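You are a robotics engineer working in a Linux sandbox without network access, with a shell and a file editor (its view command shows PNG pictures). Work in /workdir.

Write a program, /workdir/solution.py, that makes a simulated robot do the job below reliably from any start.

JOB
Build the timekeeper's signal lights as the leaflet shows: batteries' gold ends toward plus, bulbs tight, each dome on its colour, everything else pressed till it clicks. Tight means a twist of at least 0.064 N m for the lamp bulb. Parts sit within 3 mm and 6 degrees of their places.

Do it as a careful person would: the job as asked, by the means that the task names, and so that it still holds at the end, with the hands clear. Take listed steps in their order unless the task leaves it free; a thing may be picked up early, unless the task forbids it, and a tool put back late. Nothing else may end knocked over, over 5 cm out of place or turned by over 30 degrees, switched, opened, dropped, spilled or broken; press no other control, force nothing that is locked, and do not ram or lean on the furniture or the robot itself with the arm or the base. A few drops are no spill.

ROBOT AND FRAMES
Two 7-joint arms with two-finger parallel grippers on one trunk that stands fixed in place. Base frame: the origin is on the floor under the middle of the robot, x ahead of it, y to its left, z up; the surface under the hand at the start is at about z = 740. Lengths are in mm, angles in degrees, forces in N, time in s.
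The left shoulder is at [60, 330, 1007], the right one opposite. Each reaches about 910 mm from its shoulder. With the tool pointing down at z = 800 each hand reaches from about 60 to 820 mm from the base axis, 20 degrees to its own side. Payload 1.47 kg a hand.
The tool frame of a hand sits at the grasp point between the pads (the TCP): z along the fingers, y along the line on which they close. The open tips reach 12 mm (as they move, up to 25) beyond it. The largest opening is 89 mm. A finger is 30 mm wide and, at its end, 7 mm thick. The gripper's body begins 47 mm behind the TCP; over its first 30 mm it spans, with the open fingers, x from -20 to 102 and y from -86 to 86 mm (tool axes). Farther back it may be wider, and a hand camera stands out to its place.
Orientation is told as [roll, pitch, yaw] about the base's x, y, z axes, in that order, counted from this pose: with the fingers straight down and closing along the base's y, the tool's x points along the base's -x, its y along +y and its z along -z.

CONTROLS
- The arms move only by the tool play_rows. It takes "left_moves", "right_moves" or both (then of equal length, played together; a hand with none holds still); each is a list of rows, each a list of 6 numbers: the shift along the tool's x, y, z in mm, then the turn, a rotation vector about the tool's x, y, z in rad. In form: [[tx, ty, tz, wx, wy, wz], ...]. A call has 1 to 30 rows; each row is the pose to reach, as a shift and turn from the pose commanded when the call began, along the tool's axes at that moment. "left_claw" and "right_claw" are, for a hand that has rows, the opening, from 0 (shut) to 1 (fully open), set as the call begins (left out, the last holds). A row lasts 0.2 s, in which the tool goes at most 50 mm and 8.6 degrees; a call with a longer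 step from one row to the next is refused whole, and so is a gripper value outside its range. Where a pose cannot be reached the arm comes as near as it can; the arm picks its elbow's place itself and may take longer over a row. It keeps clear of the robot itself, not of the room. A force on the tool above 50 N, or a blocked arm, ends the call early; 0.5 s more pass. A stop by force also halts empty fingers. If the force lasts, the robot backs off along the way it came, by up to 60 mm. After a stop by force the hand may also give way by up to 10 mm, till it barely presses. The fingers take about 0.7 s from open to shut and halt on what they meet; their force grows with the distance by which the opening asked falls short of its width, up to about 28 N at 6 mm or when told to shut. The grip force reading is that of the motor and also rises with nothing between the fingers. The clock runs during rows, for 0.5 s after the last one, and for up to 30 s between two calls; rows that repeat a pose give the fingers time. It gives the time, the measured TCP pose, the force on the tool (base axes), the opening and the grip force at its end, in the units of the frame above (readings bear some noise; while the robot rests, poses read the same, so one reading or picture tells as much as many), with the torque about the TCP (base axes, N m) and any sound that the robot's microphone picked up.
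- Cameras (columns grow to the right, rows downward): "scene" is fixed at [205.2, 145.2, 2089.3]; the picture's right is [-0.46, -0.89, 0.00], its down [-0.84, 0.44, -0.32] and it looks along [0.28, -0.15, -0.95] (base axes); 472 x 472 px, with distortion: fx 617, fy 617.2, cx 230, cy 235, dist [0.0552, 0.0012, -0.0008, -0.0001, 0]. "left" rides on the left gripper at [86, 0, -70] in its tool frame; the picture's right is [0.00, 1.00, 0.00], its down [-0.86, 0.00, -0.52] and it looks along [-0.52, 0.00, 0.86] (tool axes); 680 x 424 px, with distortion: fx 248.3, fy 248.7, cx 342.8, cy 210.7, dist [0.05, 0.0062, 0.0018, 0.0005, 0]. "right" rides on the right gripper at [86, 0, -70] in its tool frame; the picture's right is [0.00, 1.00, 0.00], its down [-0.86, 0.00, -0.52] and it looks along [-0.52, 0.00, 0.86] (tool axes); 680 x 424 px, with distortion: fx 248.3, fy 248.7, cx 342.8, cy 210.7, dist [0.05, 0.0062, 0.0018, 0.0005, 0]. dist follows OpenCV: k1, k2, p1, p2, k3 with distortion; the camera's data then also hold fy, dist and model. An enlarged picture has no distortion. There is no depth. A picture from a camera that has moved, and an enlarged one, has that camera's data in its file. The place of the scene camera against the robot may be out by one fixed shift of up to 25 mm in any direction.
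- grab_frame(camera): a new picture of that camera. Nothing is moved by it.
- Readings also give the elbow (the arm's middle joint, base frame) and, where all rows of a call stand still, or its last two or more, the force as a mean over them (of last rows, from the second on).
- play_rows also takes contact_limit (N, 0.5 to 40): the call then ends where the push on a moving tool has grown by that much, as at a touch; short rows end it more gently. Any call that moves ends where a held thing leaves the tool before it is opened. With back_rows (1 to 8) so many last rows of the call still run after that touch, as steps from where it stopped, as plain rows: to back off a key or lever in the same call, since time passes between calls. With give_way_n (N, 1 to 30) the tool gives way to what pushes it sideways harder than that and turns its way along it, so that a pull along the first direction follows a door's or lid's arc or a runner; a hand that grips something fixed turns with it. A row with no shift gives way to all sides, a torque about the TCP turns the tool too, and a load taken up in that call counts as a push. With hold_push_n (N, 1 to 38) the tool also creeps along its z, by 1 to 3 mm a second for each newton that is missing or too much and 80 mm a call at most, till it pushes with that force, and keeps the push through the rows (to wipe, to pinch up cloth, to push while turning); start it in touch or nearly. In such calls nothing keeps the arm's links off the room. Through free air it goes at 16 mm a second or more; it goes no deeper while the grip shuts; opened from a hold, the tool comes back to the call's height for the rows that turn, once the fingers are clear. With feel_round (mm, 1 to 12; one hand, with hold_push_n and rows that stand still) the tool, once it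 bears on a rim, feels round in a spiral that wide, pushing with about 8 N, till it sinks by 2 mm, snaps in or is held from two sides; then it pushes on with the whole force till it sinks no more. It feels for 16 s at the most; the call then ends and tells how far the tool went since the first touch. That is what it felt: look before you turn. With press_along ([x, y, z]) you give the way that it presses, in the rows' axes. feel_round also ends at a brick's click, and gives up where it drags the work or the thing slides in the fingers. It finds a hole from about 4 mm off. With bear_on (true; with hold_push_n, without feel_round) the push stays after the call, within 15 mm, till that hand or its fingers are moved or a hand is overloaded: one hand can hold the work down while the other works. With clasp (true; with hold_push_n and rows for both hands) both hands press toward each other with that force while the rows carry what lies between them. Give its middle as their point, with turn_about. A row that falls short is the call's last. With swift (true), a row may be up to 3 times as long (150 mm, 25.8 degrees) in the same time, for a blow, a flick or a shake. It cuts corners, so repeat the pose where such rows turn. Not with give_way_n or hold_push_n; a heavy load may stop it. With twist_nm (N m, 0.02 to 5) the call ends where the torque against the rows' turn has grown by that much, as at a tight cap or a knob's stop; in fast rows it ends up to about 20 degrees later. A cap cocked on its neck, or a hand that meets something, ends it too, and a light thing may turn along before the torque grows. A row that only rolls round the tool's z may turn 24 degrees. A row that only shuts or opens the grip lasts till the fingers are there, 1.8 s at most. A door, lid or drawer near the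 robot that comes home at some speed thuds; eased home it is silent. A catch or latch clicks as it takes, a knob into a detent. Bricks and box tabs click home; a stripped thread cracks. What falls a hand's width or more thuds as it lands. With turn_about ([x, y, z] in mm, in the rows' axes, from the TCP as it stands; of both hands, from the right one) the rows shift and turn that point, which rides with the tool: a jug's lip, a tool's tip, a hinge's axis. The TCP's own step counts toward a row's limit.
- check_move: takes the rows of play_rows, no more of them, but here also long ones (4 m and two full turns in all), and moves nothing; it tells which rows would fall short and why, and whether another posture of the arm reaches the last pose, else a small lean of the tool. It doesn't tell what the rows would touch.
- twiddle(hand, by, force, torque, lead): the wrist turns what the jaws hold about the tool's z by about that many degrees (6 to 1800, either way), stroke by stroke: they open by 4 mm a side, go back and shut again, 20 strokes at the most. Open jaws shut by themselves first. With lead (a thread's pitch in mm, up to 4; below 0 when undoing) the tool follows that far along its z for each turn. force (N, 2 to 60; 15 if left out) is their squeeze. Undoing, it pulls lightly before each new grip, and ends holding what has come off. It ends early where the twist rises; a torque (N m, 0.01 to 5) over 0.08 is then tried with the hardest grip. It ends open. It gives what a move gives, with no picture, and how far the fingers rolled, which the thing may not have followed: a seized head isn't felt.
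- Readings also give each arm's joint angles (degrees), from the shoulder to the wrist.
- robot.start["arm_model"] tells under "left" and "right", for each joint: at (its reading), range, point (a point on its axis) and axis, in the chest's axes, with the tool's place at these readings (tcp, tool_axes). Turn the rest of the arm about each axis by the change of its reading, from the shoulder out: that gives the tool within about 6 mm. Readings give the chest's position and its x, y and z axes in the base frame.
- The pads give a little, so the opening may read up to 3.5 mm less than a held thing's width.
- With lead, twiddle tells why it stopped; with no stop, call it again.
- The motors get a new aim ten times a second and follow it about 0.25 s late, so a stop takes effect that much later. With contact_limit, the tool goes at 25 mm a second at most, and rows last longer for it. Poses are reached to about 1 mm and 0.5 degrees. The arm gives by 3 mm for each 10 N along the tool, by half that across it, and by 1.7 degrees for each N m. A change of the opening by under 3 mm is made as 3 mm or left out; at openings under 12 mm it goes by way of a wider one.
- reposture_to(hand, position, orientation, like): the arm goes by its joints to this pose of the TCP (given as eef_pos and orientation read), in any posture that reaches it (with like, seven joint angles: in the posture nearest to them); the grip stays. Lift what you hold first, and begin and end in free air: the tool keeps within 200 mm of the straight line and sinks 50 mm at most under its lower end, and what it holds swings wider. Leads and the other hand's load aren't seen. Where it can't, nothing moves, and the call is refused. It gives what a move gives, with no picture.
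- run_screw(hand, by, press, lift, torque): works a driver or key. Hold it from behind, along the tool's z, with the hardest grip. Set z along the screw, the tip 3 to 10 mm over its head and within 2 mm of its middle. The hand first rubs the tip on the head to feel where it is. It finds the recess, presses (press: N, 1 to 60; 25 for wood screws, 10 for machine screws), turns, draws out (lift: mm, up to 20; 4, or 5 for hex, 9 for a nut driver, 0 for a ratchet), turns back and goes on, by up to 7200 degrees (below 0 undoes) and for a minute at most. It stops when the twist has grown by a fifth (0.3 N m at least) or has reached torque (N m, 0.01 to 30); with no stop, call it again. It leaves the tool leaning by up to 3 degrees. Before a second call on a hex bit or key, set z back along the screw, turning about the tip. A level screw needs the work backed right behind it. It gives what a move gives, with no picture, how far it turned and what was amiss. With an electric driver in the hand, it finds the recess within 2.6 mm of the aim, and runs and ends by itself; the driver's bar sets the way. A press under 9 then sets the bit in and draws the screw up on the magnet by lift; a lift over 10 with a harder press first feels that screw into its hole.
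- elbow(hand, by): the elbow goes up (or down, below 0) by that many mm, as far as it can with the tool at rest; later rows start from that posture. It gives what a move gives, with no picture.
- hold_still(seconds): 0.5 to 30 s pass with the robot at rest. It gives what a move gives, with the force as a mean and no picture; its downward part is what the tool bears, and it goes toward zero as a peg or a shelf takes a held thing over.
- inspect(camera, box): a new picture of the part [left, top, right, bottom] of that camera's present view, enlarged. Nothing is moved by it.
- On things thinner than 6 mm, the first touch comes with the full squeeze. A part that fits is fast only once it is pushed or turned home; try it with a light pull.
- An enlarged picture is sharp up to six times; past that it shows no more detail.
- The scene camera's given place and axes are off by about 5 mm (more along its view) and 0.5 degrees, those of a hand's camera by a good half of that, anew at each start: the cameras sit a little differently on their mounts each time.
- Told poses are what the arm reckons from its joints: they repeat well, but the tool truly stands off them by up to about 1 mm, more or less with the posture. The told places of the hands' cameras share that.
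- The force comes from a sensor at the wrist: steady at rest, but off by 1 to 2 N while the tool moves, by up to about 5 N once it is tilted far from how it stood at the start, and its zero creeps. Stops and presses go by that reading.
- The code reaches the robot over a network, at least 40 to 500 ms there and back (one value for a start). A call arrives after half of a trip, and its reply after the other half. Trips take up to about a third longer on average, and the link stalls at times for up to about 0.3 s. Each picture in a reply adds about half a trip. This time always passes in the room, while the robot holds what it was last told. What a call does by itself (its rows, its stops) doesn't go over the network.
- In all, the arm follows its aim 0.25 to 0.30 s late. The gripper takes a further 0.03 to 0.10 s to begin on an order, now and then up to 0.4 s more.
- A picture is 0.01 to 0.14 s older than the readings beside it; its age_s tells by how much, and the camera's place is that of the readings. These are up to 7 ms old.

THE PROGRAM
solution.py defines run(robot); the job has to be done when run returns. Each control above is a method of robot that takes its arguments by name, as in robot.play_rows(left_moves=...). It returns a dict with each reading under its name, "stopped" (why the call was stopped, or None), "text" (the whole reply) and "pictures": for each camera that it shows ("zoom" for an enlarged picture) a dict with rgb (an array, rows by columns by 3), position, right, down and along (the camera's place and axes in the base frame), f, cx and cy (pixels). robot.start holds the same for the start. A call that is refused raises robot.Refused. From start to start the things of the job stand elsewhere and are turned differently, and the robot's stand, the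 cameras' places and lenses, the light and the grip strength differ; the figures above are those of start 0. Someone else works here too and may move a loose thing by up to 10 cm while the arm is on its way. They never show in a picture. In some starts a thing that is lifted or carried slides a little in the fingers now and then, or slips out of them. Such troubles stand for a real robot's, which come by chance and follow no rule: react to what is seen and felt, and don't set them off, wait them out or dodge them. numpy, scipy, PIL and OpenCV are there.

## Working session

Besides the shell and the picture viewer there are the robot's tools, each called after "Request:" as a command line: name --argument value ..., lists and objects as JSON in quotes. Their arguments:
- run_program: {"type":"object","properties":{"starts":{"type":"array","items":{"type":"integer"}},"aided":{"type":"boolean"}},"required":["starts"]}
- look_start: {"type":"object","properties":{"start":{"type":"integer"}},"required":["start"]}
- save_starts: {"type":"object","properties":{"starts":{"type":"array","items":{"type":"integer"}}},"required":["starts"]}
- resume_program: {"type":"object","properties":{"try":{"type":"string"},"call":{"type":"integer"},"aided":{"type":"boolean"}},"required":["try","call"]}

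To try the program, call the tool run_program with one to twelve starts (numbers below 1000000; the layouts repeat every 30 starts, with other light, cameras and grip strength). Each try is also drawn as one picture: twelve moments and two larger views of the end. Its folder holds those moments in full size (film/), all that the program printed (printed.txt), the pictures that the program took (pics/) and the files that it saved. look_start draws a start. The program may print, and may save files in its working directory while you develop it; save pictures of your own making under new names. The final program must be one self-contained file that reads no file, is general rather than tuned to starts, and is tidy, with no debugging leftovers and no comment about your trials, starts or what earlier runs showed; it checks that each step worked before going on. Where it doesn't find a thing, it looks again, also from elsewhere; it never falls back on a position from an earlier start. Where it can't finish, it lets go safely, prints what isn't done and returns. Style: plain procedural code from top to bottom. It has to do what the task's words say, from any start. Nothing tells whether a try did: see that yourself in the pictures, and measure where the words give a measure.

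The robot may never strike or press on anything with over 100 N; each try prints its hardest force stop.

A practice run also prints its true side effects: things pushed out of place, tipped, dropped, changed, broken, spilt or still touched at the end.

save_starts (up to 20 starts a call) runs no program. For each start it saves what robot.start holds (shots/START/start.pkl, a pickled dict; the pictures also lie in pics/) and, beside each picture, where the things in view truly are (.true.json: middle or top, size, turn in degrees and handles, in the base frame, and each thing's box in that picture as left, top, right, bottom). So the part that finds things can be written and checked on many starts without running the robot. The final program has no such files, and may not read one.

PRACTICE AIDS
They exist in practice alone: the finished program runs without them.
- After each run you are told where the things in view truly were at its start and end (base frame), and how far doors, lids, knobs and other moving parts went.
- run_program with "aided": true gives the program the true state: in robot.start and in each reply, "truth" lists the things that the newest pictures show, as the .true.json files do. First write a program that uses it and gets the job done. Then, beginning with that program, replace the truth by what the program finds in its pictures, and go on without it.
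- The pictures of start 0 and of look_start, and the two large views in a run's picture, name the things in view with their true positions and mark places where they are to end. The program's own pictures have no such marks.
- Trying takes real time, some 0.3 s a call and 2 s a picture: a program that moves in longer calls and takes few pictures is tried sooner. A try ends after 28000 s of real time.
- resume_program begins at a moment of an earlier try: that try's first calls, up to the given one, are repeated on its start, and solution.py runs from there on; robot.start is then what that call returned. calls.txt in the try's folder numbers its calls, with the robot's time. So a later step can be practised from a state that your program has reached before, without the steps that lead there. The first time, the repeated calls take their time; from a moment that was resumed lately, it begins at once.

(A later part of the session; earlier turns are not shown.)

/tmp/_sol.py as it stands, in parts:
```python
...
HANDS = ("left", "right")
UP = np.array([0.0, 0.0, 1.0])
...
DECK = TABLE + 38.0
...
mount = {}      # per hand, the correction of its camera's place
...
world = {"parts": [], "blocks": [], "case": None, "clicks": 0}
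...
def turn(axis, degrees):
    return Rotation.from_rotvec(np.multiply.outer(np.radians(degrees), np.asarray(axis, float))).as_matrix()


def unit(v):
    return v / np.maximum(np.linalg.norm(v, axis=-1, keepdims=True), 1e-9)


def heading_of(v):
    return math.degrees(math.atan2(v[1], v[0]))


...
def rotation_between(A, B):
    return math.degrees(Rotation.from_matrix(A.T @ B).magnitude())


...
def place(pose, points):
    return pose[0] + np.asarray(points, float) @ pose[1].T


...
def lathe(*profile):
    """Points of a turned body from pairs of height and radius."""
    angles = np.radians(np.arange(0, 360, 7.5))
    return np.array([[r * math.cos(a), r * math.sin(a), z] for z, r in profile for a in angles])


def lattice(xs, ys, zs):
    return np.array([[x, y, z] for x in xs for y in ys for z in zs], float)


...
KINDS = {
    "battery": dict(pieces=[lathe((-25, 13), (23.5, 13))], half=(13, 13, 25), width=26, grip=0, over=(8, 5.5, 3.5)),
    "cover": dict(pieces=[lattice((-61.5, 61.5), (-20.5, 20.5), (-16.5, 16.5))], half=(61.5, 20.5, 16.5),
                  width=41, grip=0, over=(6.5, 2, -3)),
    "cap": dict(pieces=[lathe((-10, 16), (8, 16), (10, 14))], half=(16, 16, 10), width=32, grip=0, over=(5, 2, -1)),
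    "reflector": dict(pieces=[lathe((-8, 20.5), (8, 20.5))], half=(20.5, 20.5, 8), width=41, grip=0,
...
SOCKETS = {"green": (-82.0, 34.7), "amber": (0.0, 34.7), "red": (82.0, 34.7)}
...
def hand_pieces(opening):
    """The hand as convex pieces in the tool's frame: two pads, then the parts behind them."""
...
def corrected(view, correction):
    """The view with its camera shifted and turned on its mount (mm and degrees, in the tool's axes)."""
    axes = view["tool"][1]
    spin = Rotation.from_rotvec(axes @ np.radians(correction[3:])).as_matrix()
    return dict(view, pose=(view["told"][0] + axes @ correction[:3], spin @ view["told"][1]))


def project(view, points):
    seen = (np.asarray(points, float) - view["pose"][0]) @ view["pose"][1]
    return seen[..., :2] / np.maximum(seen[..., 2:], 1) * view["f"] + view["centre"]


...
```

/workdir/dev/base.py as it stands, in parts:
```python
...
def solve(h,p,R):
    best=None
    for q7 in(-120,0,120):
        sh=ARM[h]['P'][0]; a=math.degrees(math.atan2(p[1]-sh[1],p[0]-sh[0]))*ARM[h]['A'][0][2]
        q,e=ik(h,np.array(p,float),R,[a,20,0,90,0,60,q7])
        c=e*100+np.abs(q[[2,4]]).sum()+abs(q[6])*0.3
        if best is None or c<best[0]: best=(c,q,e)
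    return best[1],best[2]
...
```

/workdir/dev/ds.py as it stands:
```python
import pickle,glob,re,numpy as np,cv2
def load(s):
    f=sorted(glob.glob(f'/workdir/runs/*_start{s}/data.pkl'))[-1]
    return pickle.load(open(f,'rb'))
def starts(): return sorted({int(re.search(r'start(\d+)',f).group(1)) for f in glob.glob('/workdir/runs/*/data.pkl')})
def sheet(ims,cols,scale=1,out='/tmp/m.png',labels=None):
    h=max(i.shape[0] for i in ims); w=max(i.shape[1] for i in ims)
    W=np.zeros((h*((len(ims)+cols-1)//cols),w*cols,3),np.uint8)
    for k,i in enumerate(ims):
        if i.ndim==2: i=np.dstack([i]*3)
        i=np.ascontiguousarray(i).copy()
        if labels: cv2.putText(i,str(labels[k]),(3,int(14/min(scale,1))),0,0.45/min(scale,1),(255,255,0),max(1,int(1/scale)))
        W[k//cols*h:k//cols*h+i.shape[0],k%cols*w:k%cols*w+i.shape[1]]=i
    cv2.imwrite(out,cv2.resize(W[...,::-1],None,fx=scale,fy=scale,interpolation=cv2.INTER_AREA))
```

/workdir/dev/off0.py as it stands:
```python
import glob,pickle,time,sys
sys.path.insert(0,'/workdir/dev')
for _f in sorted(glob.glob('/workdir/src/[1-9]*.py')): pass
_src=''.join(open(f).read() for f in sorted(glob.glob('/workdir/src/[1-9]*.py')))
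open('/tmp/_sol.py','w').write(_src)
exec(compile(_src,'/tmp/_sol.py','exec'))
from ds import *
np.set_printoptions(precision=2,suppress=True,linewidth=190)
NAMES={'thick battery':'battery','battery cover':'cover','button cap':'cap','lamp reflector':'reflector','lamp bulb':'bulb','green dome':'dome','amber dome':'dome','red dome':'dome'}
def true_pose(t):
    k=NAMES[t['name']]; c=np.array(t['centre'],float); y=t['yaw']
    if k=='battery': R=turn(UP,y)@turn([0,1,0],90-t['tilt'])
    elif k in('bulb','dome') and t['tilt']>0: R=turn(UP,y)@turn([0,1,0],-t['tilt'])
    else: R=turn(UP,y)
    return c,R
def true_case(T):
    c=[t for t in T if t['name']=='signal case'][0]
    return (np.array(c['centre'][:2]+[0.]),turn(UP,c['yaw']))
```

View /tmp/a.png

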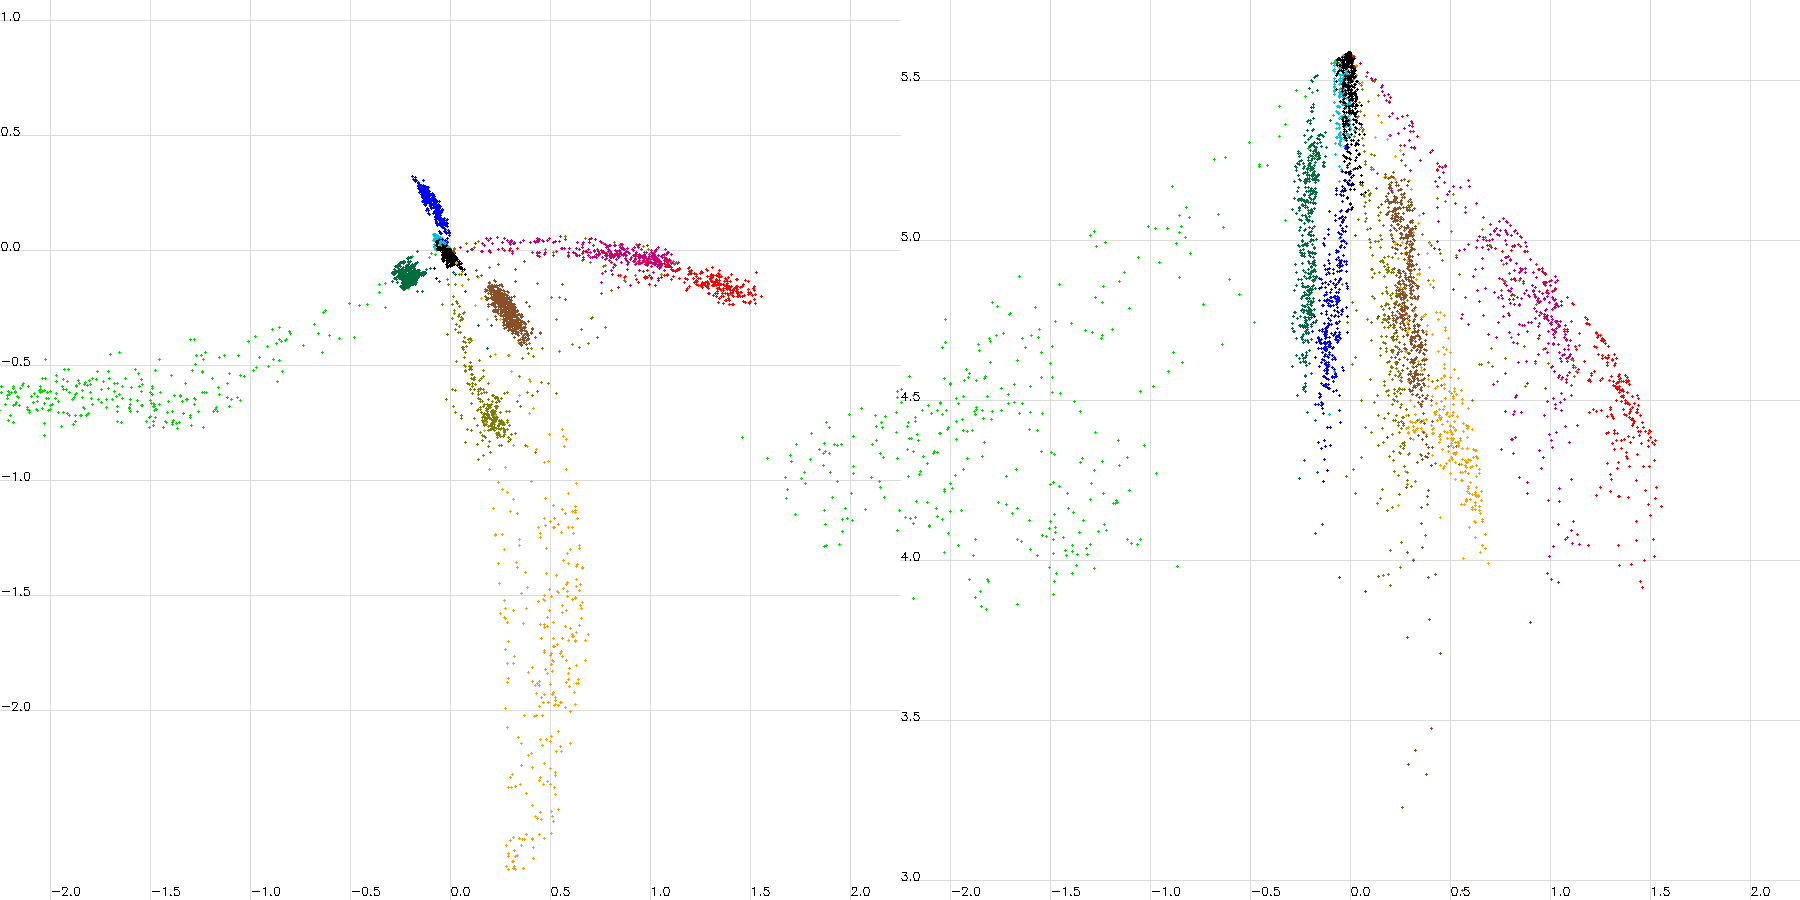

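```bash
cd /workdir; cat > src/50_outline.py <<'EOF'


# ---------------------------------------------------------------- colours and outlines

def ramp(values, low, high):
    return np.clip((values - low) / (high - low), 0, 1)


def likeness(view, colour):
    """Per pixel, from 0 to 1, how much it looks like that colour."""
    if "tones" not in view:
        r, g, b = np.log(cv2.GaussianBlur(view["rgb"].astype(np.float32), (0, 0), 0.8) + 12).transpose(2, 0, 1)
        view["tones"] = dict(redness=r - g, blueness=b - g, light=(r + g + b) / 3)
    tones = view["tones"]
    if colour not in tones:
        red, blue, light = tones["redness"], tones["blueness"], tones["light"]
        rules = {
            "green": lambda: ramp(-red, 0.36, 0.56),
            "red": lambda: ramp(red, 0.12, 0.35) * ramp(red + 1.2 * blue, 0.08, 0.28),
            "amber": lambda: ramp(-red - blue, 0.12, 0.3) * ramp(red, -0.12, 0) * ramp(-blue, 0.2, 0.36),
            "red and gold": lambda: np.maximum(likeness(view, "red"), likeness(view, "amber")),
            "grey": lambda: ramp(red + blue, -0.26, -0.1) * ramp(-np.abs(red - blue), -0.3, -0.16),
            "white": lambda: likeness(view, "grey") * ramp(light, 4.2, 4.9),
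            "wood": lambda: ramp(red, 0.08, 0.16) * ramp(-blue, 0.04, 0.12) * ramp(-np.abs(red + blue), -0.26, -0.18),
            "table": lambda: ramp(-red - blue, 0.12, 0.2) * ramp(-np.abs(red + 0.24), -0.22, -0.15),
            "ring": lambda: ramp(np.maximum(red, 0) - blue, -0.1, 0.3),
        }
        tones[colour] = rules[colour]()
    return tones[colour]


def sample(image, pixels):
    """The image's values at these pixels, and zero outside it."""
    pixels = np.asarray(pixels, np.float32)
    grid = pixels.reshape(len(pixels), -1, 2)
    values = cv2.remap(image, grid, None, cv2.INTER_LINEAR, borderMode=cv2.BORDER_CONSTANT, borderValue=0)
    return values.reshape(pixels.shape[:-1] + image.shape[2:])


def silhouette(view, pose, pieces):
    mask = np.zeros(view["rgb"].shape[:2], np.float32)
    for piece in pieces:
        corners = np.clip(project(view, place(pose, piece)), -5000, 5000)
        cv2.fillConvexPoly(mask, cv2.convexHull(np.round(corners).astype(np.int32)), 1)
    return mask


def unhidden(view):
    """1 where the picture shows the room, 0 where it shows the fingers or ends."""
    if "unhidden" not in view:
        mask = 1 - silhouette(view, view["tool"], hand_pieces(view["opening"])[:4])
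        view["unhidden"] = cv2.erode(mask, np.ones((7, 7)), borderType=cv2.BORDER_CONSTANT, borderValue=0)
    return view["unhidden"]


def outline(view, pose, pieces, count=90):
    """Points of a body (in its own frame) that make up its outline, with their outward normals in the picture."""
    hulls, found = [], []
    for piece in pieces:
        pixels = project(view, place(pose, piece))
        order = cv2.convexHull(pixels.astype(np.float32), returnPoints=False)[:, 0]
        sides = pixels[np.roll(order, -1)] - pixels[order]
        hulls.append((piece[order], pixels[order], unit(sides[:, ::-1] * [1, -1]), np.linalg.norm(sides, axis=1)))
    spacing = sum(hull[3].sum() for hull in hulls) / count
    for hull in hulls:
        corners, _, normals, lengths = hull
        run = np.r_[0, np.cumsum(lengths)]
        at = np.arange(spacing / 2, run[-1], spacing)
        side = np.searchsorted(run, at) - 1
        share = ((at - run[side]) / lengths[side])[:, None]
        points = corners[side] * (1 - share) + corners[(side + 1) % len(corners)] * share
        pixels, free = project(view, place(pose, points)), np.ones(len(at), bool)
        for other in hulls:
            if other is not hull:
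                free &= np.sum((pixels[:, None] - other[1]) * other[2], 2).max(1) > 1
        found.append((points[free], normals[side][free]))
    return (np.vstack(x) for x in zip(*found))


def find_edges(view, pose, pieces, colour, reach, count=90):
    """Looks across a body's outline, that many mm each way, for the edge where its colour ends.

    Gives the outline's points that can be seen, their normals, the pixels of the edges,
    the edges' weights from 0 to 1, and the picture's mm per pixel.
    """
    points, normals = outline(view, pose, pieces, count)
    pixels = project(view, place(pose, points))
    scale = (place(pose, points.mean(0)) - view["pose"][0]) @ view["pose"][1][:, 2] / view["f"]
    seen = sample(unhidden(view), pixels) > 0.99
    points, normals, pixels = points[seen], normals[seen], pixels[seen]
    if not len(points) or scale <= 0:
        return points[:0], normals[:0], pixels[:0], np.zeros(0), 1.0
    wing = max(4, int(2.4 / scale))
    last = max(3, int(2 * reach / scale))
    offsets = np.arange(-last - wing, last + wing + 1) / 2
    lines = pixels[:, None] + offsets[:, None] * normals[:, None]
    if "smooth" not in view:
        view["smooth"] = cv2.GaussianBlur(view["rgb"].astype(np.float32), (0, 0), 0.8)
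    rgb, like = sample(view["smooth"], lines), sample(likeness(view, colour), lines)
    at = np.arange(wing, wing + 2 * last + 1)
    sums = np.cumsum(like, 1)
    step = (sums[:, at - 1] - sums[:, at - wing] - sums[:, at + wing] + sums[:, at + 1]) / (wing - 1)
    sharp = np.linalg.norm(rgb[:, at + 2] - rgb[:, at - 2], axis=2)
    strength = (np.clip(step, 0, 1) + 0.04) * sharp * sample(unhidden(view), lines[:, at + wing])
    best = np.argmax(np.sqrt(strength) * (1 - 0.4 * (offsets[at] * 2 / last) ** 2), 1)
    near = (np.abs(at - wing - best[:, None]) <= 3) * strength ** 2 + 1e-9
    shift = (near * offsets[at]).sum(1) / near.sum(1)
    weights = ramp(strength[np.arange(len(best)), best], 0.6, 4)
    return points, normals, pixels + normals * shift[:, None], weights, scale


def nudged(pose, change, axes):
    """A pose shifted along and turned about these axes, by three lengths and three angles."""
    return pose[0] + axes @ change[:3], Rotation.from_rotvec(axes @ np.radians(change[3:])).as_matrix() @ pose[1]


def fit_outline(views, pose, pieces, colour, freedom, reaches=(6, 4, 2.5, 1.5, 1.2), axes=np.eye(3)):
    """Moves a body, by about its freedom in six ways, till its outline lies on the edges in the pictures.

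    Gives its pose, the share of the visible outline that lies on edges, and the share that is visible.
    """
    change, freedom = np.zeros(6), np.array(freedom, float)
    for reach in reaches:
        now = nudged(pose, change, axes)
        rows, misses, weights = [], [], []
        for view in views:
            points, normals, edges, weight, scale = find_edges(view, now, pieces, colour, reach)
            along = [np.sum((edges - project(view, place(nudged(pose, change + step, axes), points))) * normals, 1)
                     for step in np.vstack([np.zeros(6), np.eye(6) * 0.1])]
            misses.append(along[0] * scale)
            rows.append((along[0] - along[1:]).T * scale * 10)
            weights.append(weight)
        J, miss, weight = np.vstack(rows), np.concatenate(misses), np.concatenate(weights)
        if len(miss) < 8:
            return pose, 0.0, 0.0
        step = np.zeros(6)
        for _ in range(4):
            trust = 2 * weight / (1 + ((miss - J @ step) / (reach * 0.3)) ** 2) ** 2
            step = np.linalg.solve(J.T @ (J * trust[:, None]) + np.diag(freedom ** -2),
                                   J.T @ (trust * miss) - change * freedom ** -2)
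        change += step
    on_edge = weight * ramp(-np.abs(miss - J @ step), -0.6 - scale * 0.8, -0.3 - scale * 0.4)
    return nudged(pose, change, axes), on_edge.mean(), len(miss) / 90 / len(views)
EOF
cat > src/60_case.py <<'EOF'


# ---------------------------------------------------------------- finding the case

RINGS = [lathe((DECK, 31.5)) + [x, y, 0] for x, y in SOCKETS.values()]
CHART = np.stack(np.meshgrid(np.arange(150.0, 1050, 2), np.arange(-700.0, 700, 2), indexing="ij"), -1)


def charted(view, image, height):
    """A picture's values on a level plane over the table, in cells of 2 mm."""
    pixels = project(view, np.dstack([CHART, np.full(CHART.shape[:2], height)]))
    return sample(image * unhidden(view), pixels)


def ring_kernel(inner, outer):
    radius = np.hypot(*np.mgrid[-40:41:2, -40:41:2])
    band = ((radius >= inner) & (radius <= outer)).astype(np.float32)
    return band / band.sum()


def find_case(views):
    """The case's rough pose, from where its three coloured rings line up; None if they do nowhere."""
    kernel = ring_kernel(27.5, 32) - ring_kernel(13, 24) * 0.7 - ring_kernel(35, 39) * 0.7
    scores = {colour: np.max([cv2.filter2D(charted(view, likeness(view, colour), DECK), -1, kernel) for view in views], 0)
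              for colour in SOCKETS}
    best = 0.6, None
    for yaw in range(0, 360, 2):
        axes, total = turn(UP, yaw), 0
        for colour, (x, y) in SOCKETS.items():
            shift = np.round(axes[:2, :2] @ [x, y] / 2).astype(int)
            total = total + np.roll(scores[colour], -shift, (0, 1))
        if total.max() > best[0]:
            best = total.max(), (np.r_[CHART[np.unravel_index(total.argmax(), total.shape)], 0], axes)
    return best[1]


def fit_case(views, pose, reaches=(4, 2.5, 1.5, 1.2)):
    return fit_outline(views, pose, RINGS, "ring", (20, 20, 0.01, 0.001, 0.001, 5), reaches)


def calibrate(views):
    """Corrects the places of the hands' cameras so that all these views agree on the rings."""
    sightings = []
    for view in views:
        pose, _, _ = fit_outline([view], world["case"], RINGS, "ring", (20, 20, 5, 0.001, 0.001, 5), (9, 6, 4, 2.5, 1.5))
        sightings.append((view,) + find_edges(view, pose, RINGS, "ring", 1.2, 150))

    def unpack(x):
        return nudged(world["case"], np.r_[x[:2], 0, 0, 0, x[2]], np.eye(3)), dict(zip(HANDS, x[4:16].reshape(2, 6)))

    def misses(x):
        case, mounts = unpack(x)
        rows = [x[4:16] / np.tile([3, 3, 3, 0.35, 0.35, 0.35], 2), x[3:4] / 0.3, x[16:] / 0.3]
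        for (view, points, normals, edges, weights, scale), slack in zip(sightings, x[16:].reshape(-1, 3)):
            pixels = project(corrected(view, mounts[view["hand"]]), place(case, points) + slack)
            miss = np.sum((edges - pixels) * normals, 1) * scale - x[3]
            rows.append(weights * np.arctan(miss / 1.5) * 4)
        return np.concatenate(rows)

    fit = least_squares(misses, np.zeros(16 + 3 * len(views)), loss="soft_l1", f_scale=2)
    world["case"], mounts = unpack(fit.x)
    mount.update(mounts)
    return fit
EOF
cat > dev/t_cal.py <<'EOF'
exec(open('/workdir/dev/off0.py').read())
out={}
for s in starts():
    d=load(s); tc=true_case(d['T']); t0=time.time()
    sv=[x['view'] for x in d['data'] if x['tag']=='survey']; cv=[x['view'] for x in d['data'] if x['tag']=='cal']
    c=find_case(sv); t1=time.time()
    print(s,'rough',c[0][:2]-tc[0][:2],round((heading_of(c[1][:,0])-heading_of(tc[1][:,0])+180)%360-180,1),end=' ')
    world['case']=c
    f=calibrate(cv); c=world['case']
    print('fine',c[0][:2]-tc[0][:2],round((heading_of(c[1][:,0])-heading_of(tc[1][:,0])+180)%360-180,1),mount['left'],mount['right'],'rad',f.x[3].round(2),'slack',np.abs(f.x[16:]).max().round(2),'t',round(t1-t0,1),round(time.time()-t1,1))
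    o=[]
    for v in cv+sv:
        v=corrected(v,mount[v['hand']]); p,sc,vis=fit_case([v],c)
        o.append('%s(%.1f %.1f %.2f %.2f)'%(v['hand'][0],*(p[0]-c[0])[:2],sc,vis))
    print('   ',' '.join(o))
    out[s]=(c,dict(mount))
pickle.dump(out,open('/workdir/dev/cal.pkl','wb'))
EOF
cd dev; python3 t_cal.py
```

```text
1 rough [1. 3.] 0.0 fine [0.08 0.2 ] -0.0 [ 1.97 -2.81 -2.64  0.12 -0.12  0.03] [ 0.16  2.04 -1.01 -0.18 -0.11 -0.04] rad 0.23 slack 1.02 t 0.7 0.3
    l(-0.0 -0.7 1.00 1.00) l(0.1 -0.2 1.00 1.00) l(-1.1 -0.1 0.99 0.93) r(-0.3 0.7 0.98 0.93) r(-0.1 0.5 0.94 0.93) r(1.0 0.1 1.00 1.00) r(0.3 0.1 0.96 0.50) r(1.4 1.5 0.98 0.51) l(0.0 0.0 0.00 0.00) l(0.0 0.0 0.00 0.00)
2 rough [ 3. -3.] -0.0 fine [-0.95  0.1 ] 0.3 [-0.59 -2.2   1.19  0.1  -0.18  0.36] [ 0.16  0.99 -6.01  0.29  0.04 -0.22] rad 0.22 slack 0.81 t 0.6 0.3
    l(0.1 0.2 0.92 0.92) l(-0.3 0.6 0.98 0.98) l(0.7 0.4 0.96 0.94) r(0.3 -0.5 1.00 1.00) r(0.1 -0.2 1.00 1.00) r(-0.9 -0.9 0.95 0.88) r(0.0 0.0 0.00 0.00) r(-0.2 -0.0 0.89 0.33) r(-0.5 -1.0 0.85 0.47) l(-0.6 2.2 1.00 0.27) l(0.4 0.6 0.83 1.00) l(1.2 0.6 0.86 0.93)
3 rough [-3.  2.] -0.0 fine [-0.34 -0.13] -0.1 [ 4.53  0.49 -4.03  0.28 -0.29  0.02] [-4.61 -1.44  0.8   0.36 -0.05  0.19] rad 0.31 slack 0.5 t 0.6 0.3
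    l(-0.0 0.4 0.83 0.90) l(0.1 0.2 0.93 1.01) l(0.3 0.3 1.00 1.00) r(0.1 -0.1 0.96 0.92) r(0.1 0.0 0.98 1.00) r(0.3 -0.8 0.80 0.84) r(0.0 0.0 0.00 0.00) r(1.0 1.5 0.80 0.87) r(0.9 1.3 0.76 1.00) l(0.0 0.0 0.00 0.00) l(-0.8 1.4 0.83 0.73) l(-0.3 1.9 0.72 0.88)
8 rough [-4.  1.] -0.0 fine [-0.61 -0.65] -0.3 [ 1.5   0.64  2.01 -0.09  0.15 -0.06] [ 3.63  3.52 -2.56 -0.45 -0.08 -0.12] rad 0.25 slack 2.35 t 0.7 0.3
    l(-0.2 -0.5 1.00 1.00) l(-0.1 -0.2 1.00 1.00) l(-0.8 -0.2 0.98 0.97) r(-0.4 1.1 0.90 0.93) r(0.4 0.6 0.93 1.00) r(2.4 -0.0 1.00 1.00) r(0.0 0.0 0.00 0.00) r(0.0 0.0 0.00 0.00) r(0.0 0.0 0.00 0.00) l(-0.0 0.2 0.82 0.63) l(0.3 -0.2 0.91 1.01) l(0.6 -0.7 0.97 0.54)
9 rough [5. 1.] -0.0 fine [-0.87 -0.65] -0.2 [-1.01 -0.89 -0.04 -0.26 -0.45  0.13] [ 0.52  2.82 -1.71  0.29  0.17 -0.14] rad 0.2 slack 0.47 t 0.6 0.3
    l(0.1 0.1 1.00 0.87) l(0.1 0.4 1.00 0.96) l(0.3 -0.4 1.00 0.92) r(-0.2 -0.5 1.00 1.00) r(-0.2 0.4 1.00 1.00) r(-0.4 0.2 0.92 0.89) r(0.0 0.0 0.00 0.00) r(1.1 1.1 0.98 0.42) r(0.5 1.6 0.91 0.56) l(0.0 0.0 0.00 0.00) l(-0.3 0.1 0.98 1.00) l(0.5 0.4 0.96 1.00)
11 rough [ 0. -1.] 1.0 fine [-0.48  0.62] -0.3 [ 1.57 -0.53  2.6   0.05 -0.1   0.21] [-2.28  0.58 -3.39  0.15  0.34 -0.15] rad 0.22 slack 0.54 t 0.5 0.2
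    l(-0.0 0.3 0.94 0.89) l(0.0 0.5 1.00 1.00) l(0.7 -0.1 0.97 0.99) r(-0.2 -0.3 0.99 1.00) r(0.0 0.1 1.00 1.00) r(-0.6 -0.1 0.94 0.87) r(0.0 0.0 0.00 0.00) r(1.5 0.2 0.91 0.53) l(0.0 0.0 0.00 0.00) l(-1.0 1.3 0.89 0.83)
16 rough [-3.  5.] -0.0 fine [-0.83 -0.38] 0.1 [ 4.52  4.58 -3.14  0.31 -0.16  0.1 ] [-2.33  2.18  2.41  0.45  0.21  0.18] rad 0.21 slack 0.56 t 0.7 0.3
    l(0.2 0.5 0.95 0.90) l(0.4 0.2 1.00 1.00) l(0.5 -0.6 1.00 1.00) r(-0.3 -0.5 1.00 0.94) r(-0.3 0.2 1.00 1.00) r(-0.1 0.1 0.93 0.86) r(0.0 0.0 0.00 0.00) r(0.1 1.5 0.89 0.84) r(0.2 1.6 0.85 1.00) l(0.0 0.0 0.00 0.00) l(0.2 1.2 0.92 0.72) l(0.4 1.2 0.90 0.88)
18 rough [0. 6.] 0.0 fine [-0.85 -0.68] 0.1 [ 1.43  1.84  1.76  0.12 -0.07  0.03] [-0.75  3.73  1.64 -0.16 -0.03 -0.03] rad 0.19 slack 1.36 t 0.6 0.4
    l(0.3 -0.6 0.99 0.99) l(-0.0 0.1 0.91 0.97) l(-0.1 -1.2 1.00 1.00) r(-1.0 0.3 0.99 0.98) r(-0.0 0.5 1.00 1.00) r(0.3 1.3 1.00 0.86) r(0.1 1.6 0.95 1.00) r(0.3 1.3 0.95 1.00) r(0.0 0.0 0.00 0.00) l(0.4 2.0 0.93 0.53) l(0.2 0.5 0.84 0.67) l(0.0 0.0 0.00 0.00)
21 rough [-2. -1.] 0.0 fine [-1.5   0.95] -0.3 [ 0.66 -0.16  3.04  0.04 -0.07  0.01] [-1.16 -1.77  0.01  0.21  0.03  0.07] rad 0.19 slack 0.3 t 0.7 0.1
    l(-0.2 0.0 1.00 0.88) l(0.1 0.3 1.00 1.00) l(0.1 -0.1 0.99 0.94) r(0.1 0.0 0.98 1.00) r(0.0 0.0 0.00 0.00) r(2.3 0.1 0.95 0.24) r(2.2 -1.0 0.81 0.42) l(0.0 0.0 0.00 0.00) l(0.2 0.3 1.00 1.00) l(0.6 0.6 0.98 1.00)
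22 rough [-3. -1.] 2.0 fine [-1.48  0.75] -0.2 [ 2.07  0.81  0.21  0.2  -0.    0.25] [ 0.04 -1.3  -0.71  0.14  0.04 -0.13] rad 0.26 slack 1.28 t 0.7 0.3
    l(-0.8 -0.3 0.94 0.89) l(-0.2 0.2 0.97 1.01) l(-0.5 0.8 1.00 1.00) r(0.6 0.4 1.00 1.00) r(0.5 0.0 1.00 1.00) r(0.4 -1.5 0.83 0.88) r(1.0 0.6 1.00 0.31) r(1.3 1.8 0.78 1.00) r(1.3 0.9 0.75 0.97) l(-3.5 1.8 1.00 0.14) l(-2.5 1.4 0.95 0.53) l(-1.1 0.8 0.85 0.61)
28 rough [5. 2.] -0.0 fine [-0.27 -0.04] 0.0 [-4.26  2.77  2.76 -0.06 -0.16 -0.07] [-1.15  3.31  1.12  0.22 -0.14  0.11] rad 0.19 slack 1.47 t 0.7 0.3
    l(-0.4 -0.6 1.00 0.93) l(-0.3 -0.1 1.00 0.93) l(-0.6 -0.0 1.00 0.89) r(0.1 0.7 0.96 0.88) r(-0.2 0.1 1.00 0.94) r(1.5 0.0 1.00 1.00) r(0.0 0.0 0.00 0.00) r(-0.7 0.8 1.00 0.48) r(-0.5 1.3 0.84 0.39) l(-0.2 -0.5 0.94 0.70) l(0.4 0.1 0.90 1.00) l(1.0 -1.1 0.90 0.46)
29 rough [ 4. -3.] 1.0 fine [-0.58 -0.41] -0.2 [-2.15 -1.14 -0.76  0.12 -0.17  0.18] [-1.9  -1.69  2.83  0.22 -0.23 -0.06] rad 0.22 slack 0.35 t 0.7 0.3
    l(-0.0 -0.3 1.00 0.94) l(-0.3 0.0 1.00 0.94) l(-0.1 -0.2 0.99 0.92) r(0.0 0.2 0.98 0.88) r(-0.6 -0.1 0.98 0.93) r(0.3 0.3 1.00 0.97) r(-0.3 -0.4 1.00 0.11) r(-0.3 0.2 1.00 0.54) r(0.0 0.7 0.85 0.54) l(-0.4 0.0 0.95 0.49) l(-0.4 0.1 0.90 1.00) l(0.3 0.3 0.89 0.58)
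34 rough [ 0. -7.] -2.0 fine [-1.22 -0.62] 0.1 [-0.18 -1.6   8.05  0.36 -0.42  0.07] [-2.3   2.44 -1.78  0.17  0.31  0.1 ] rad 0.31 slack 0.59 t 0.7 0.3
    l(0.0 -0.5 0.83 0.87) l(-0.4 0.6 0.89 0.96) l(-0.2 0.1 0.95 0.94) r(0.1 0.3 0.98 0.99) r(0.2 0.3 1.00 1.00) r(0.3 -0.4 0.80 0.87) r(-0.5 1.6 1.00 0.22) r(0.5 0.4 0.81 0.76) r(0.8 -0.5 0.79 0.84) l(-1.7 2.8 1.00 0.18) l(-0.5 1.5 0.71 0.86) l(1.1 0.2 0.77 0.96)
44 rough [-2.  3.] 1.0 fine [-0.25  0.31] 0.4 [ 2.13  2.83  2.37 -0.01 -0.12  0.01] [ 0.91 -1.03  0.27  0.41  0.09  0.11] rad 0.26 slack 0.59 t 0.6 0.3
    l(0.1 0.3 0.96 0.92) l(-0.2 0.7 0.98 1.01) l(0.6 0.3 1.00 1.00) r(0.0 -0.5 0.97 1.00) r(0.0 -0.1 1.00 1.00) r(-0.2 -0.8 0.82 0.88) r(0.7 0.9 1.00 0.11) r(0.1 1.4 0.75 0.93) r(0.2 0.4 0.74 0.98) l(-1.4 1.1 1.00 0.13) l(0.3 0.7 0.93 0.70) l(0.4 1.2 0.91 0.84)
```

```bash
cd /workdir/dev; cat >> off0.py <<'EOF'
def calibrated(s):
    d=load(s); case,m=pickle.load(open('/workdir/dev/cal.pkl','rb'))[s]
    for x in d['data']: x['view']=corrected(x['view'],m[x['view']['hand']])
    world['case']=case; mount.update(m)
    return d
COL={'thick battery':'red and gold','battery cover':'white','button cap':'white','lamp reflector':'grey','lamp bulb':'grey','green dome':'green','amber dome':'amber','red dome':'red'}
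def draw(v,pose,pieces,colour,reach=1.5,up=1,crop=None,base=None):
    im=cv2.resize(v['rgb'] if base is None else base,None,fx=up,fy=up,interpolation=cv2.INTER_LINEAR).copy()
    pts,n,e,w,sc=find_edges(v,pose,pieces,colour,reach)
    U=lambda p:tuple(int(x) for x in np.round((p+.5)*up-.5))
    for p,q,k in zip(project(v,place(pose,pts)),e,w):
        cv2.circle(im,U(q),1,(255,255,0) if k>.5 else(255,0,255),-1); cv2.circle(im,U(p),0,(0,0,255),-1)
    if crop:
        c=np.array(U(project(v,pose[0]))); h=crop*up//2; im=np.pad(im,((h,h),(h,h),(0,0)))
        c=np.clip(c,0,[im.shape[1]-2*h,im.shape[0]-2*h]); im=im[c[1]:c[1]+2*h,c[0]:c[0]+2*h]
    return im
EOF
cat > t_prof.py <<'EOF'
exec(open('/workdir/dev/off0.py').read())
# radial profile from lying parts: mean rectified image
acc={}
for s in starts():
    d=calibrated(s)
    for x in d['data']:
        if x['tag']!='look': continue
        t=x['thing']; k=NAMES[t['name']]; v=x['view']; tp=true_pose(t)
        pieces=KINDS[k]['pieces'] if k!='reflector' else [lathe((8,20.5))]
        p,sc,vis=fit_outline([v],tp,pieces,COL[t['name']],(20,20,.1,.01,.01,20))
        acc.setdefault((k,t['tilt']),[]).append((s,v,p,tp,sc,vis,pieces,COL[t['name']]))
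for key,L in acc.items():
    e=np.array([np.r_[(p[0]-tp[0])[:2],rotation_between(p[1],tp[1]),sc] for s,v,p,tp,sc,vis,_,_ in L])
    loc=np.array([(p[0]-tp[0])@tp[1] for s,v,p,tp,*_ in L])
    print(key,len(L),'mean',e.mean(0),'sd',e.std(0),'max',np.abs(e).max(0),'minsc',e[:,3].min().round(2),'local',loc.mean(0))
ims=[]
for key,L in acc.items():
    for s,v,p,tp,sc,vis,pc,c in L[:3 if key[1]!=7 else 1]: ims.append(draw(v,p,pc,c,1.5,1,340 if key[0] in('dome','cover') else 230))
sheet([cv2.resize(i,(370,370)) for i in ims[:25]],5,1,'/tmp/a.png')
EOF
python3 t_prof.py
```

```text
('dome', 90) 37 mean [-0.19 -0.25  0.38  0.92] sd [0.7  1.03 0.22 0.06] max [1.57 2.26 0.84 0.99] minsc 0.71 local [-0.   -0.08  0.1 ]
('cap', 0) 14 mean [-0.1  -0.33  1.7   0.88] sd [0.87 0.96 1.39 0.03] max [1.67 2.14 4.22 0.95] minsc 0.83 local [-0.67 -0.1  -0.01]
('battery', 7) 3 mean [-1.33 -0.84  1.49  0.78] sd [1.44 1.06 0.48 0.02] max [3.36 2.19 1.94 0.79] minsc 0.75 local [ 0.24 -0.41  1.93]
('cover', 0) 14 mean [-0.06  0.09  0.38  0.86] sd [1.05 0.78 0.22 0.07] max [2.21 1.38 0.71 1.  ] minsc 0.75 local [ 0.11 -0.08 -0.01]
('reflector', 0) 42 mean [ 0.21 -0.14  1.26  0.98] sd [0.74 0.57 1.18 0.03] max [2.06 1.34 4.47 1.  ] minsc 0.89 local [ 0.01 -0.09 -0.  ]
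('bulb', 76) 42 mean [-0.08 -0.22  3.94  0.66] sd [0.93 1.1  7.94 0.08] max [ 2.4   3.53 28.57  0.75] minsc 0.4 local [-0.04  0.04  0.15]
('battery', 0) 23 mean [-0.08 -0.18  0.42  0.91] sd [0.85 0.95 0.3  0.04] max [2.19 2.54 1.17 0.98] minsc 0.79 local [ 0.01 -0.28  0.03]
('dome', 0) 5 mean [0.08 0.19 0.94 0.68] sd [0.37 0.4  0.57 0.06] max [0.57 0.61 1.69 0.78] minsc 0.6 local [-0.07 -0.17 -0.01]
('battery', 157) 1 mean [ 1.29 -0.33  1.5   0.74] sd [0. 0. 0. 0.] max [1.29 0.33 1.5  0.74] minsc 0.74 local [-0.51  0.33  1.19]
('battery', 14) 1 mean [-1.13  1.68  0.47  0.8 ] sd [0. 0. 0. 0.] max [1.13 1.68 0.47 0.8 ] minsc 0.8 local [-0.44 -0.92 -1.75]
```

View /tmp/a.png

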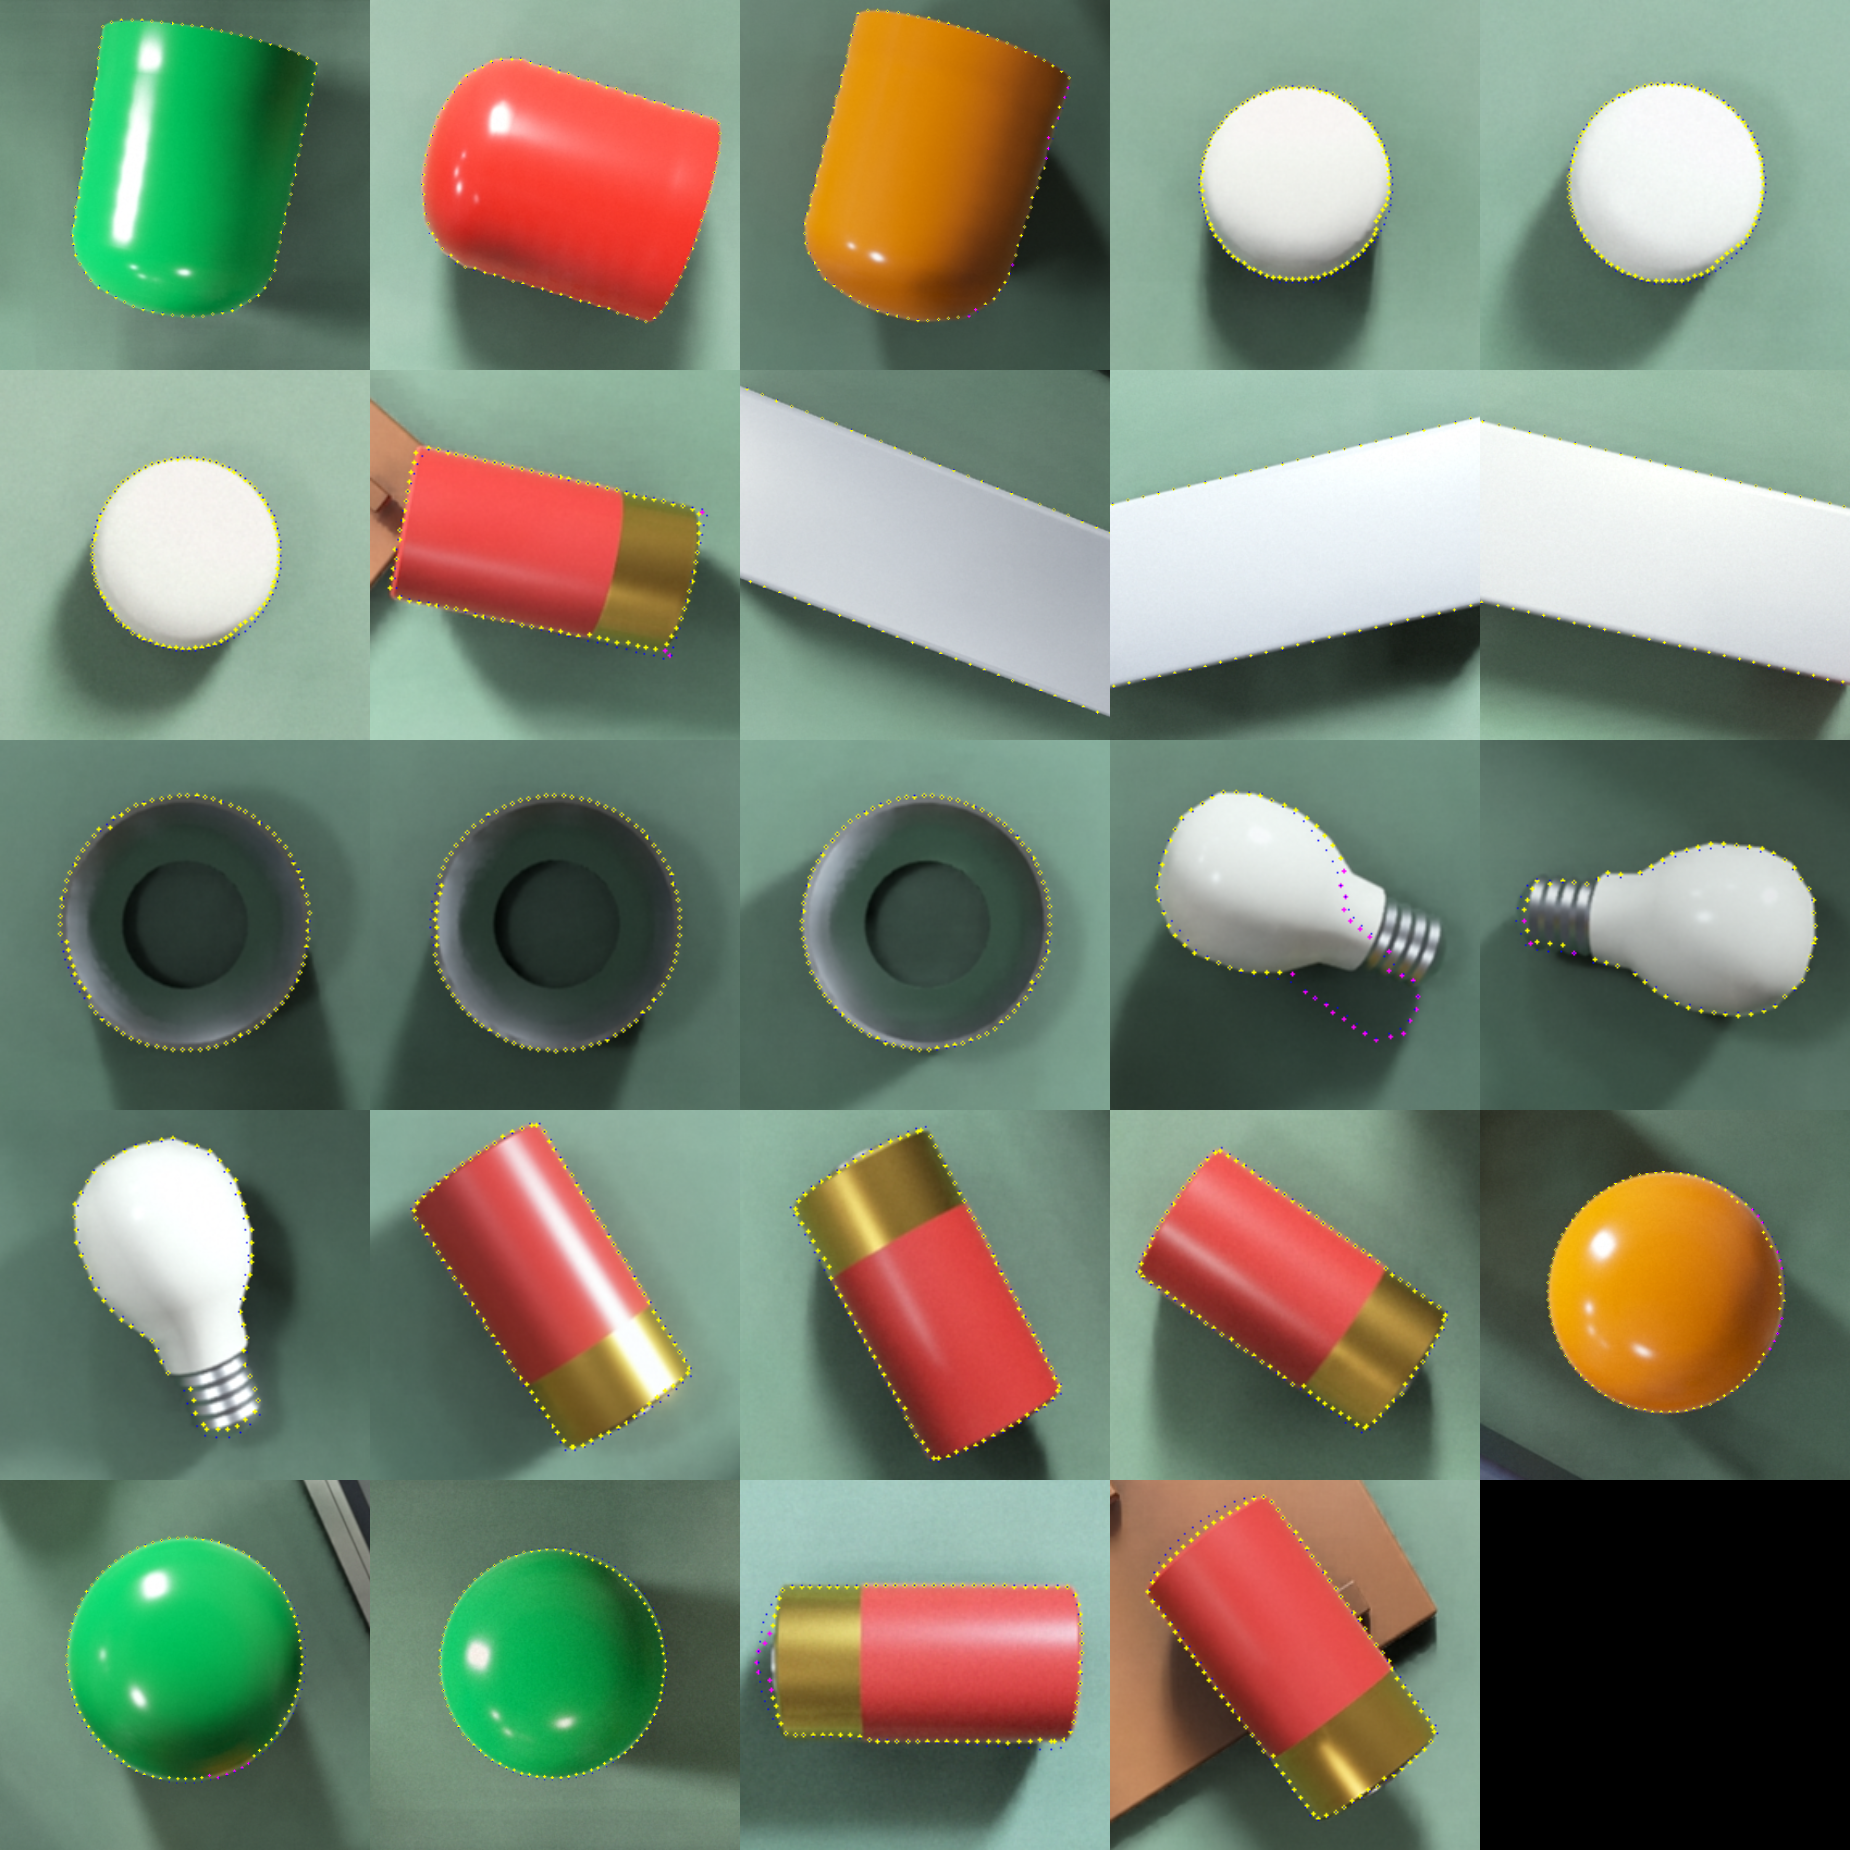

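```bash
cd /workdir/dev; cat > t_prof.py <<'EOF'
exec(open('/workdir/dev/off0.py').read())
D={s:calibrated(s) for s in starts()}
def items(kind):
    for s,d in D.items():
        for x in d['data']:
            if x['tag']=='look' and NAMES[x['thing']['name']]==kind:
                t=x['thing']; now=[u for u in x['truth'] if u['name']==t['name'] and np.linalg.norm(np.subtract(u['centre'],t['centre']))<15]
                if not now or (kind=='battery' and t['tilt']): continue
                yield s,x['view'],now[0]
def tune(kind,make,x0,sig,dz=0,sub=1):
    x=np.array(x0,float); L=list(items(kind))[::sub]
    for it in range(3):
        pcs=make(x); S=[]
        for s,v,t in L:
            tp=true_pose(t); tp[0][2]=dz if t['tilt']>0 or kind!='dome' else 773.5
            p,sc,vis=fit_outline([v],tp,pcs,COL[t['name']],(20,20,.01,.01,.01,20))
            if sc<.5: continue
            pts,n,e,w,scale=find_edges(v,p,pcs,COL[t['name']],1.5); S.append((v,p,e[w>.5],scale,sc))
        def res(y):
            pcs=make(y); R=[(y-x0)/sig*.3]
            for v,p,e,scale,_ in S:
                ds=[]
                for pc in pcs:
                    px=project(v,place(p,pc)); o=cv2.convexHull(px.astype(np.float32),returnPoints=False)[:,0]; c=px[o]; n=unit((np.roll(c,-1,0)-c)[:,::-1]*[1,-1])
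                    ds.append(np.sum((e[:,None]-c)*n,2).max(1))
                R.append(np.min(ds,0)*scale)
            return np.concatenate(R)
        f=least_squares(res,x,loss='cauchy',f_scale=.3,diff_step=None,x_scale=sig,max_nfev=12); x=f.x
        print(kind,len(S),'score',np.mean([s[4] for s in S]).round(3),'rms',np.sqrt(np.mean(np.minimum(f.fun**2,1))).round(3),x)
tune('battery',lambda x:[lathe((x[0],x[2]-x[3]),(x[0]+x[3],x[2]),(x[1]-x[3],x[2]),(x[1],x[2]-x[3]))],[-25,23.5,13,.5],np.array([.05,1,1,.3]),752.8)
tune('cover',lambda x:[lattice((-x[0],x[0]),(-x[1],x[1]),(-16.4,16.4))],[61.5,20.5],np.array([1,1]),756.4)
tune('cap',lambda x:[lathe((-9.7,x[0]),(x[1],x[0]),(9.7,x[2]))],[16,7,13],np.array([1,.3,.3]),749.7)
tune('reflector',lambda x:[lathe((8,x[0]))],[20.5],np.array([1]),748,3)
tune('dome',lambda x:[lathe((-33.5,x[0]),(x[1],x[2]),(25,x[3]),(30,x[4]),(32.3,x[5]),(x[6],0))],[27,18.5,27,23.5,17,10,33.5],np.ones(7)*2,767)
tune('bulb',lambda x:[lathe((x[0],0),(25,x[1]),(22,x[2]),(18,x[3]),(13,x[4]),(8,x[5]),(2,x[6]),(-5,x[7])),lathe((-5,x[7]),(x[8],x[9])),lathe((-12,x[10]),(x[11],x[10]),(x[12],3))],[26,5,10,13,14,13.8,12,7.5,-13,7,6,-24,-26],np.ones(13)*2,751.6)
EOF
time python3 t_prof.py; python3 - <<'EOF'
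import sys; sys.path.insert(0,'/workdir/dev')
from ds import *
for s in starts():
    d=load(s)
    for x in d['data']:
        if x['tag']=='look' and x['thing']['name']=='lamp bulb':
            t=x['thing']; now=[u for u in x['truth'] if u['name']==t['name'] and np.linalg.norm(np.subtract(u['centre'],t['centre']))<25]
            if not now or abs(now[0]['yaw']-t['yaw'])>2: print(s,t['centre'],t['yaw'],[(u['centre'],u['yaw']) for u in now])
EOF
```

```text
battery 23 score 0.947 rms 0.194 [-25.    23.43  12.85   0.85]
battery 23 score 0.979 rms 0.173 [-24.98  23.41  12.82   0.81]
battery 23 score 0.982 rms 0.171 [-24.99  23.41  12.82   0.83]
cover 14 score 0.835 rms 0.367 [61.4 20.3]
cover 14 score 0.894 rms 0.301 [61.28 20.25]
cover 14 score 0.923 rms 0.235 [61.09 20.24]
cap 14 score 0.965 rms 0.162 [15.94  5.55 13.  ]
cap 14 score 0.98 rms 0.152 [15.91  5.89 13.  ]
cap 14 score 0.981 rms 0.15 [15.85  6.66 13.  ]
reflector 14 score 0.972 rms 0.16 [20.48]
reflector 14 score 0.973 rms 0.16 [20.47]
reflector 14 score 0.973 rms 0.162 [20.47]
dome 42 score 0.892 rms 0.275 [26.88 18.38 26.72 23.55 17.33 10.91 33.5 ]
dome 42 score 0.943 rms 0.229 [26.83 18.03 26.67 23.64 17.43 11.17 33.5 ]
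dome 42 score 0.954 rms 0.222 [26.82 17.76 26.66 23.73 17.44 11.27 33.5 ]
bulb 40 score 0.638 rms 0.356 [ 25.73   5.58  10.62  13.25  14.15  14.11  12.6    8.2  -11.28   7.41   5.75 -23.25 -23.8 ]
bulb 41 score 0.872 rms 0.267 [ 25.73   5.63  10.6   13.27  14.14  14.13  12.62   8.21 -11.2    7.51   5.12 -23.16 -23.89]
bulb 42 score 0.909 rms 0.285 [ 25.75   5.63  10.66  13.28  14.14  14.13  12.62   8.2  -11.18   7.51   5.01 -23.14 -23.85]
real	0m17.551s
user	0m17.842s
sys	0m2.252s
```

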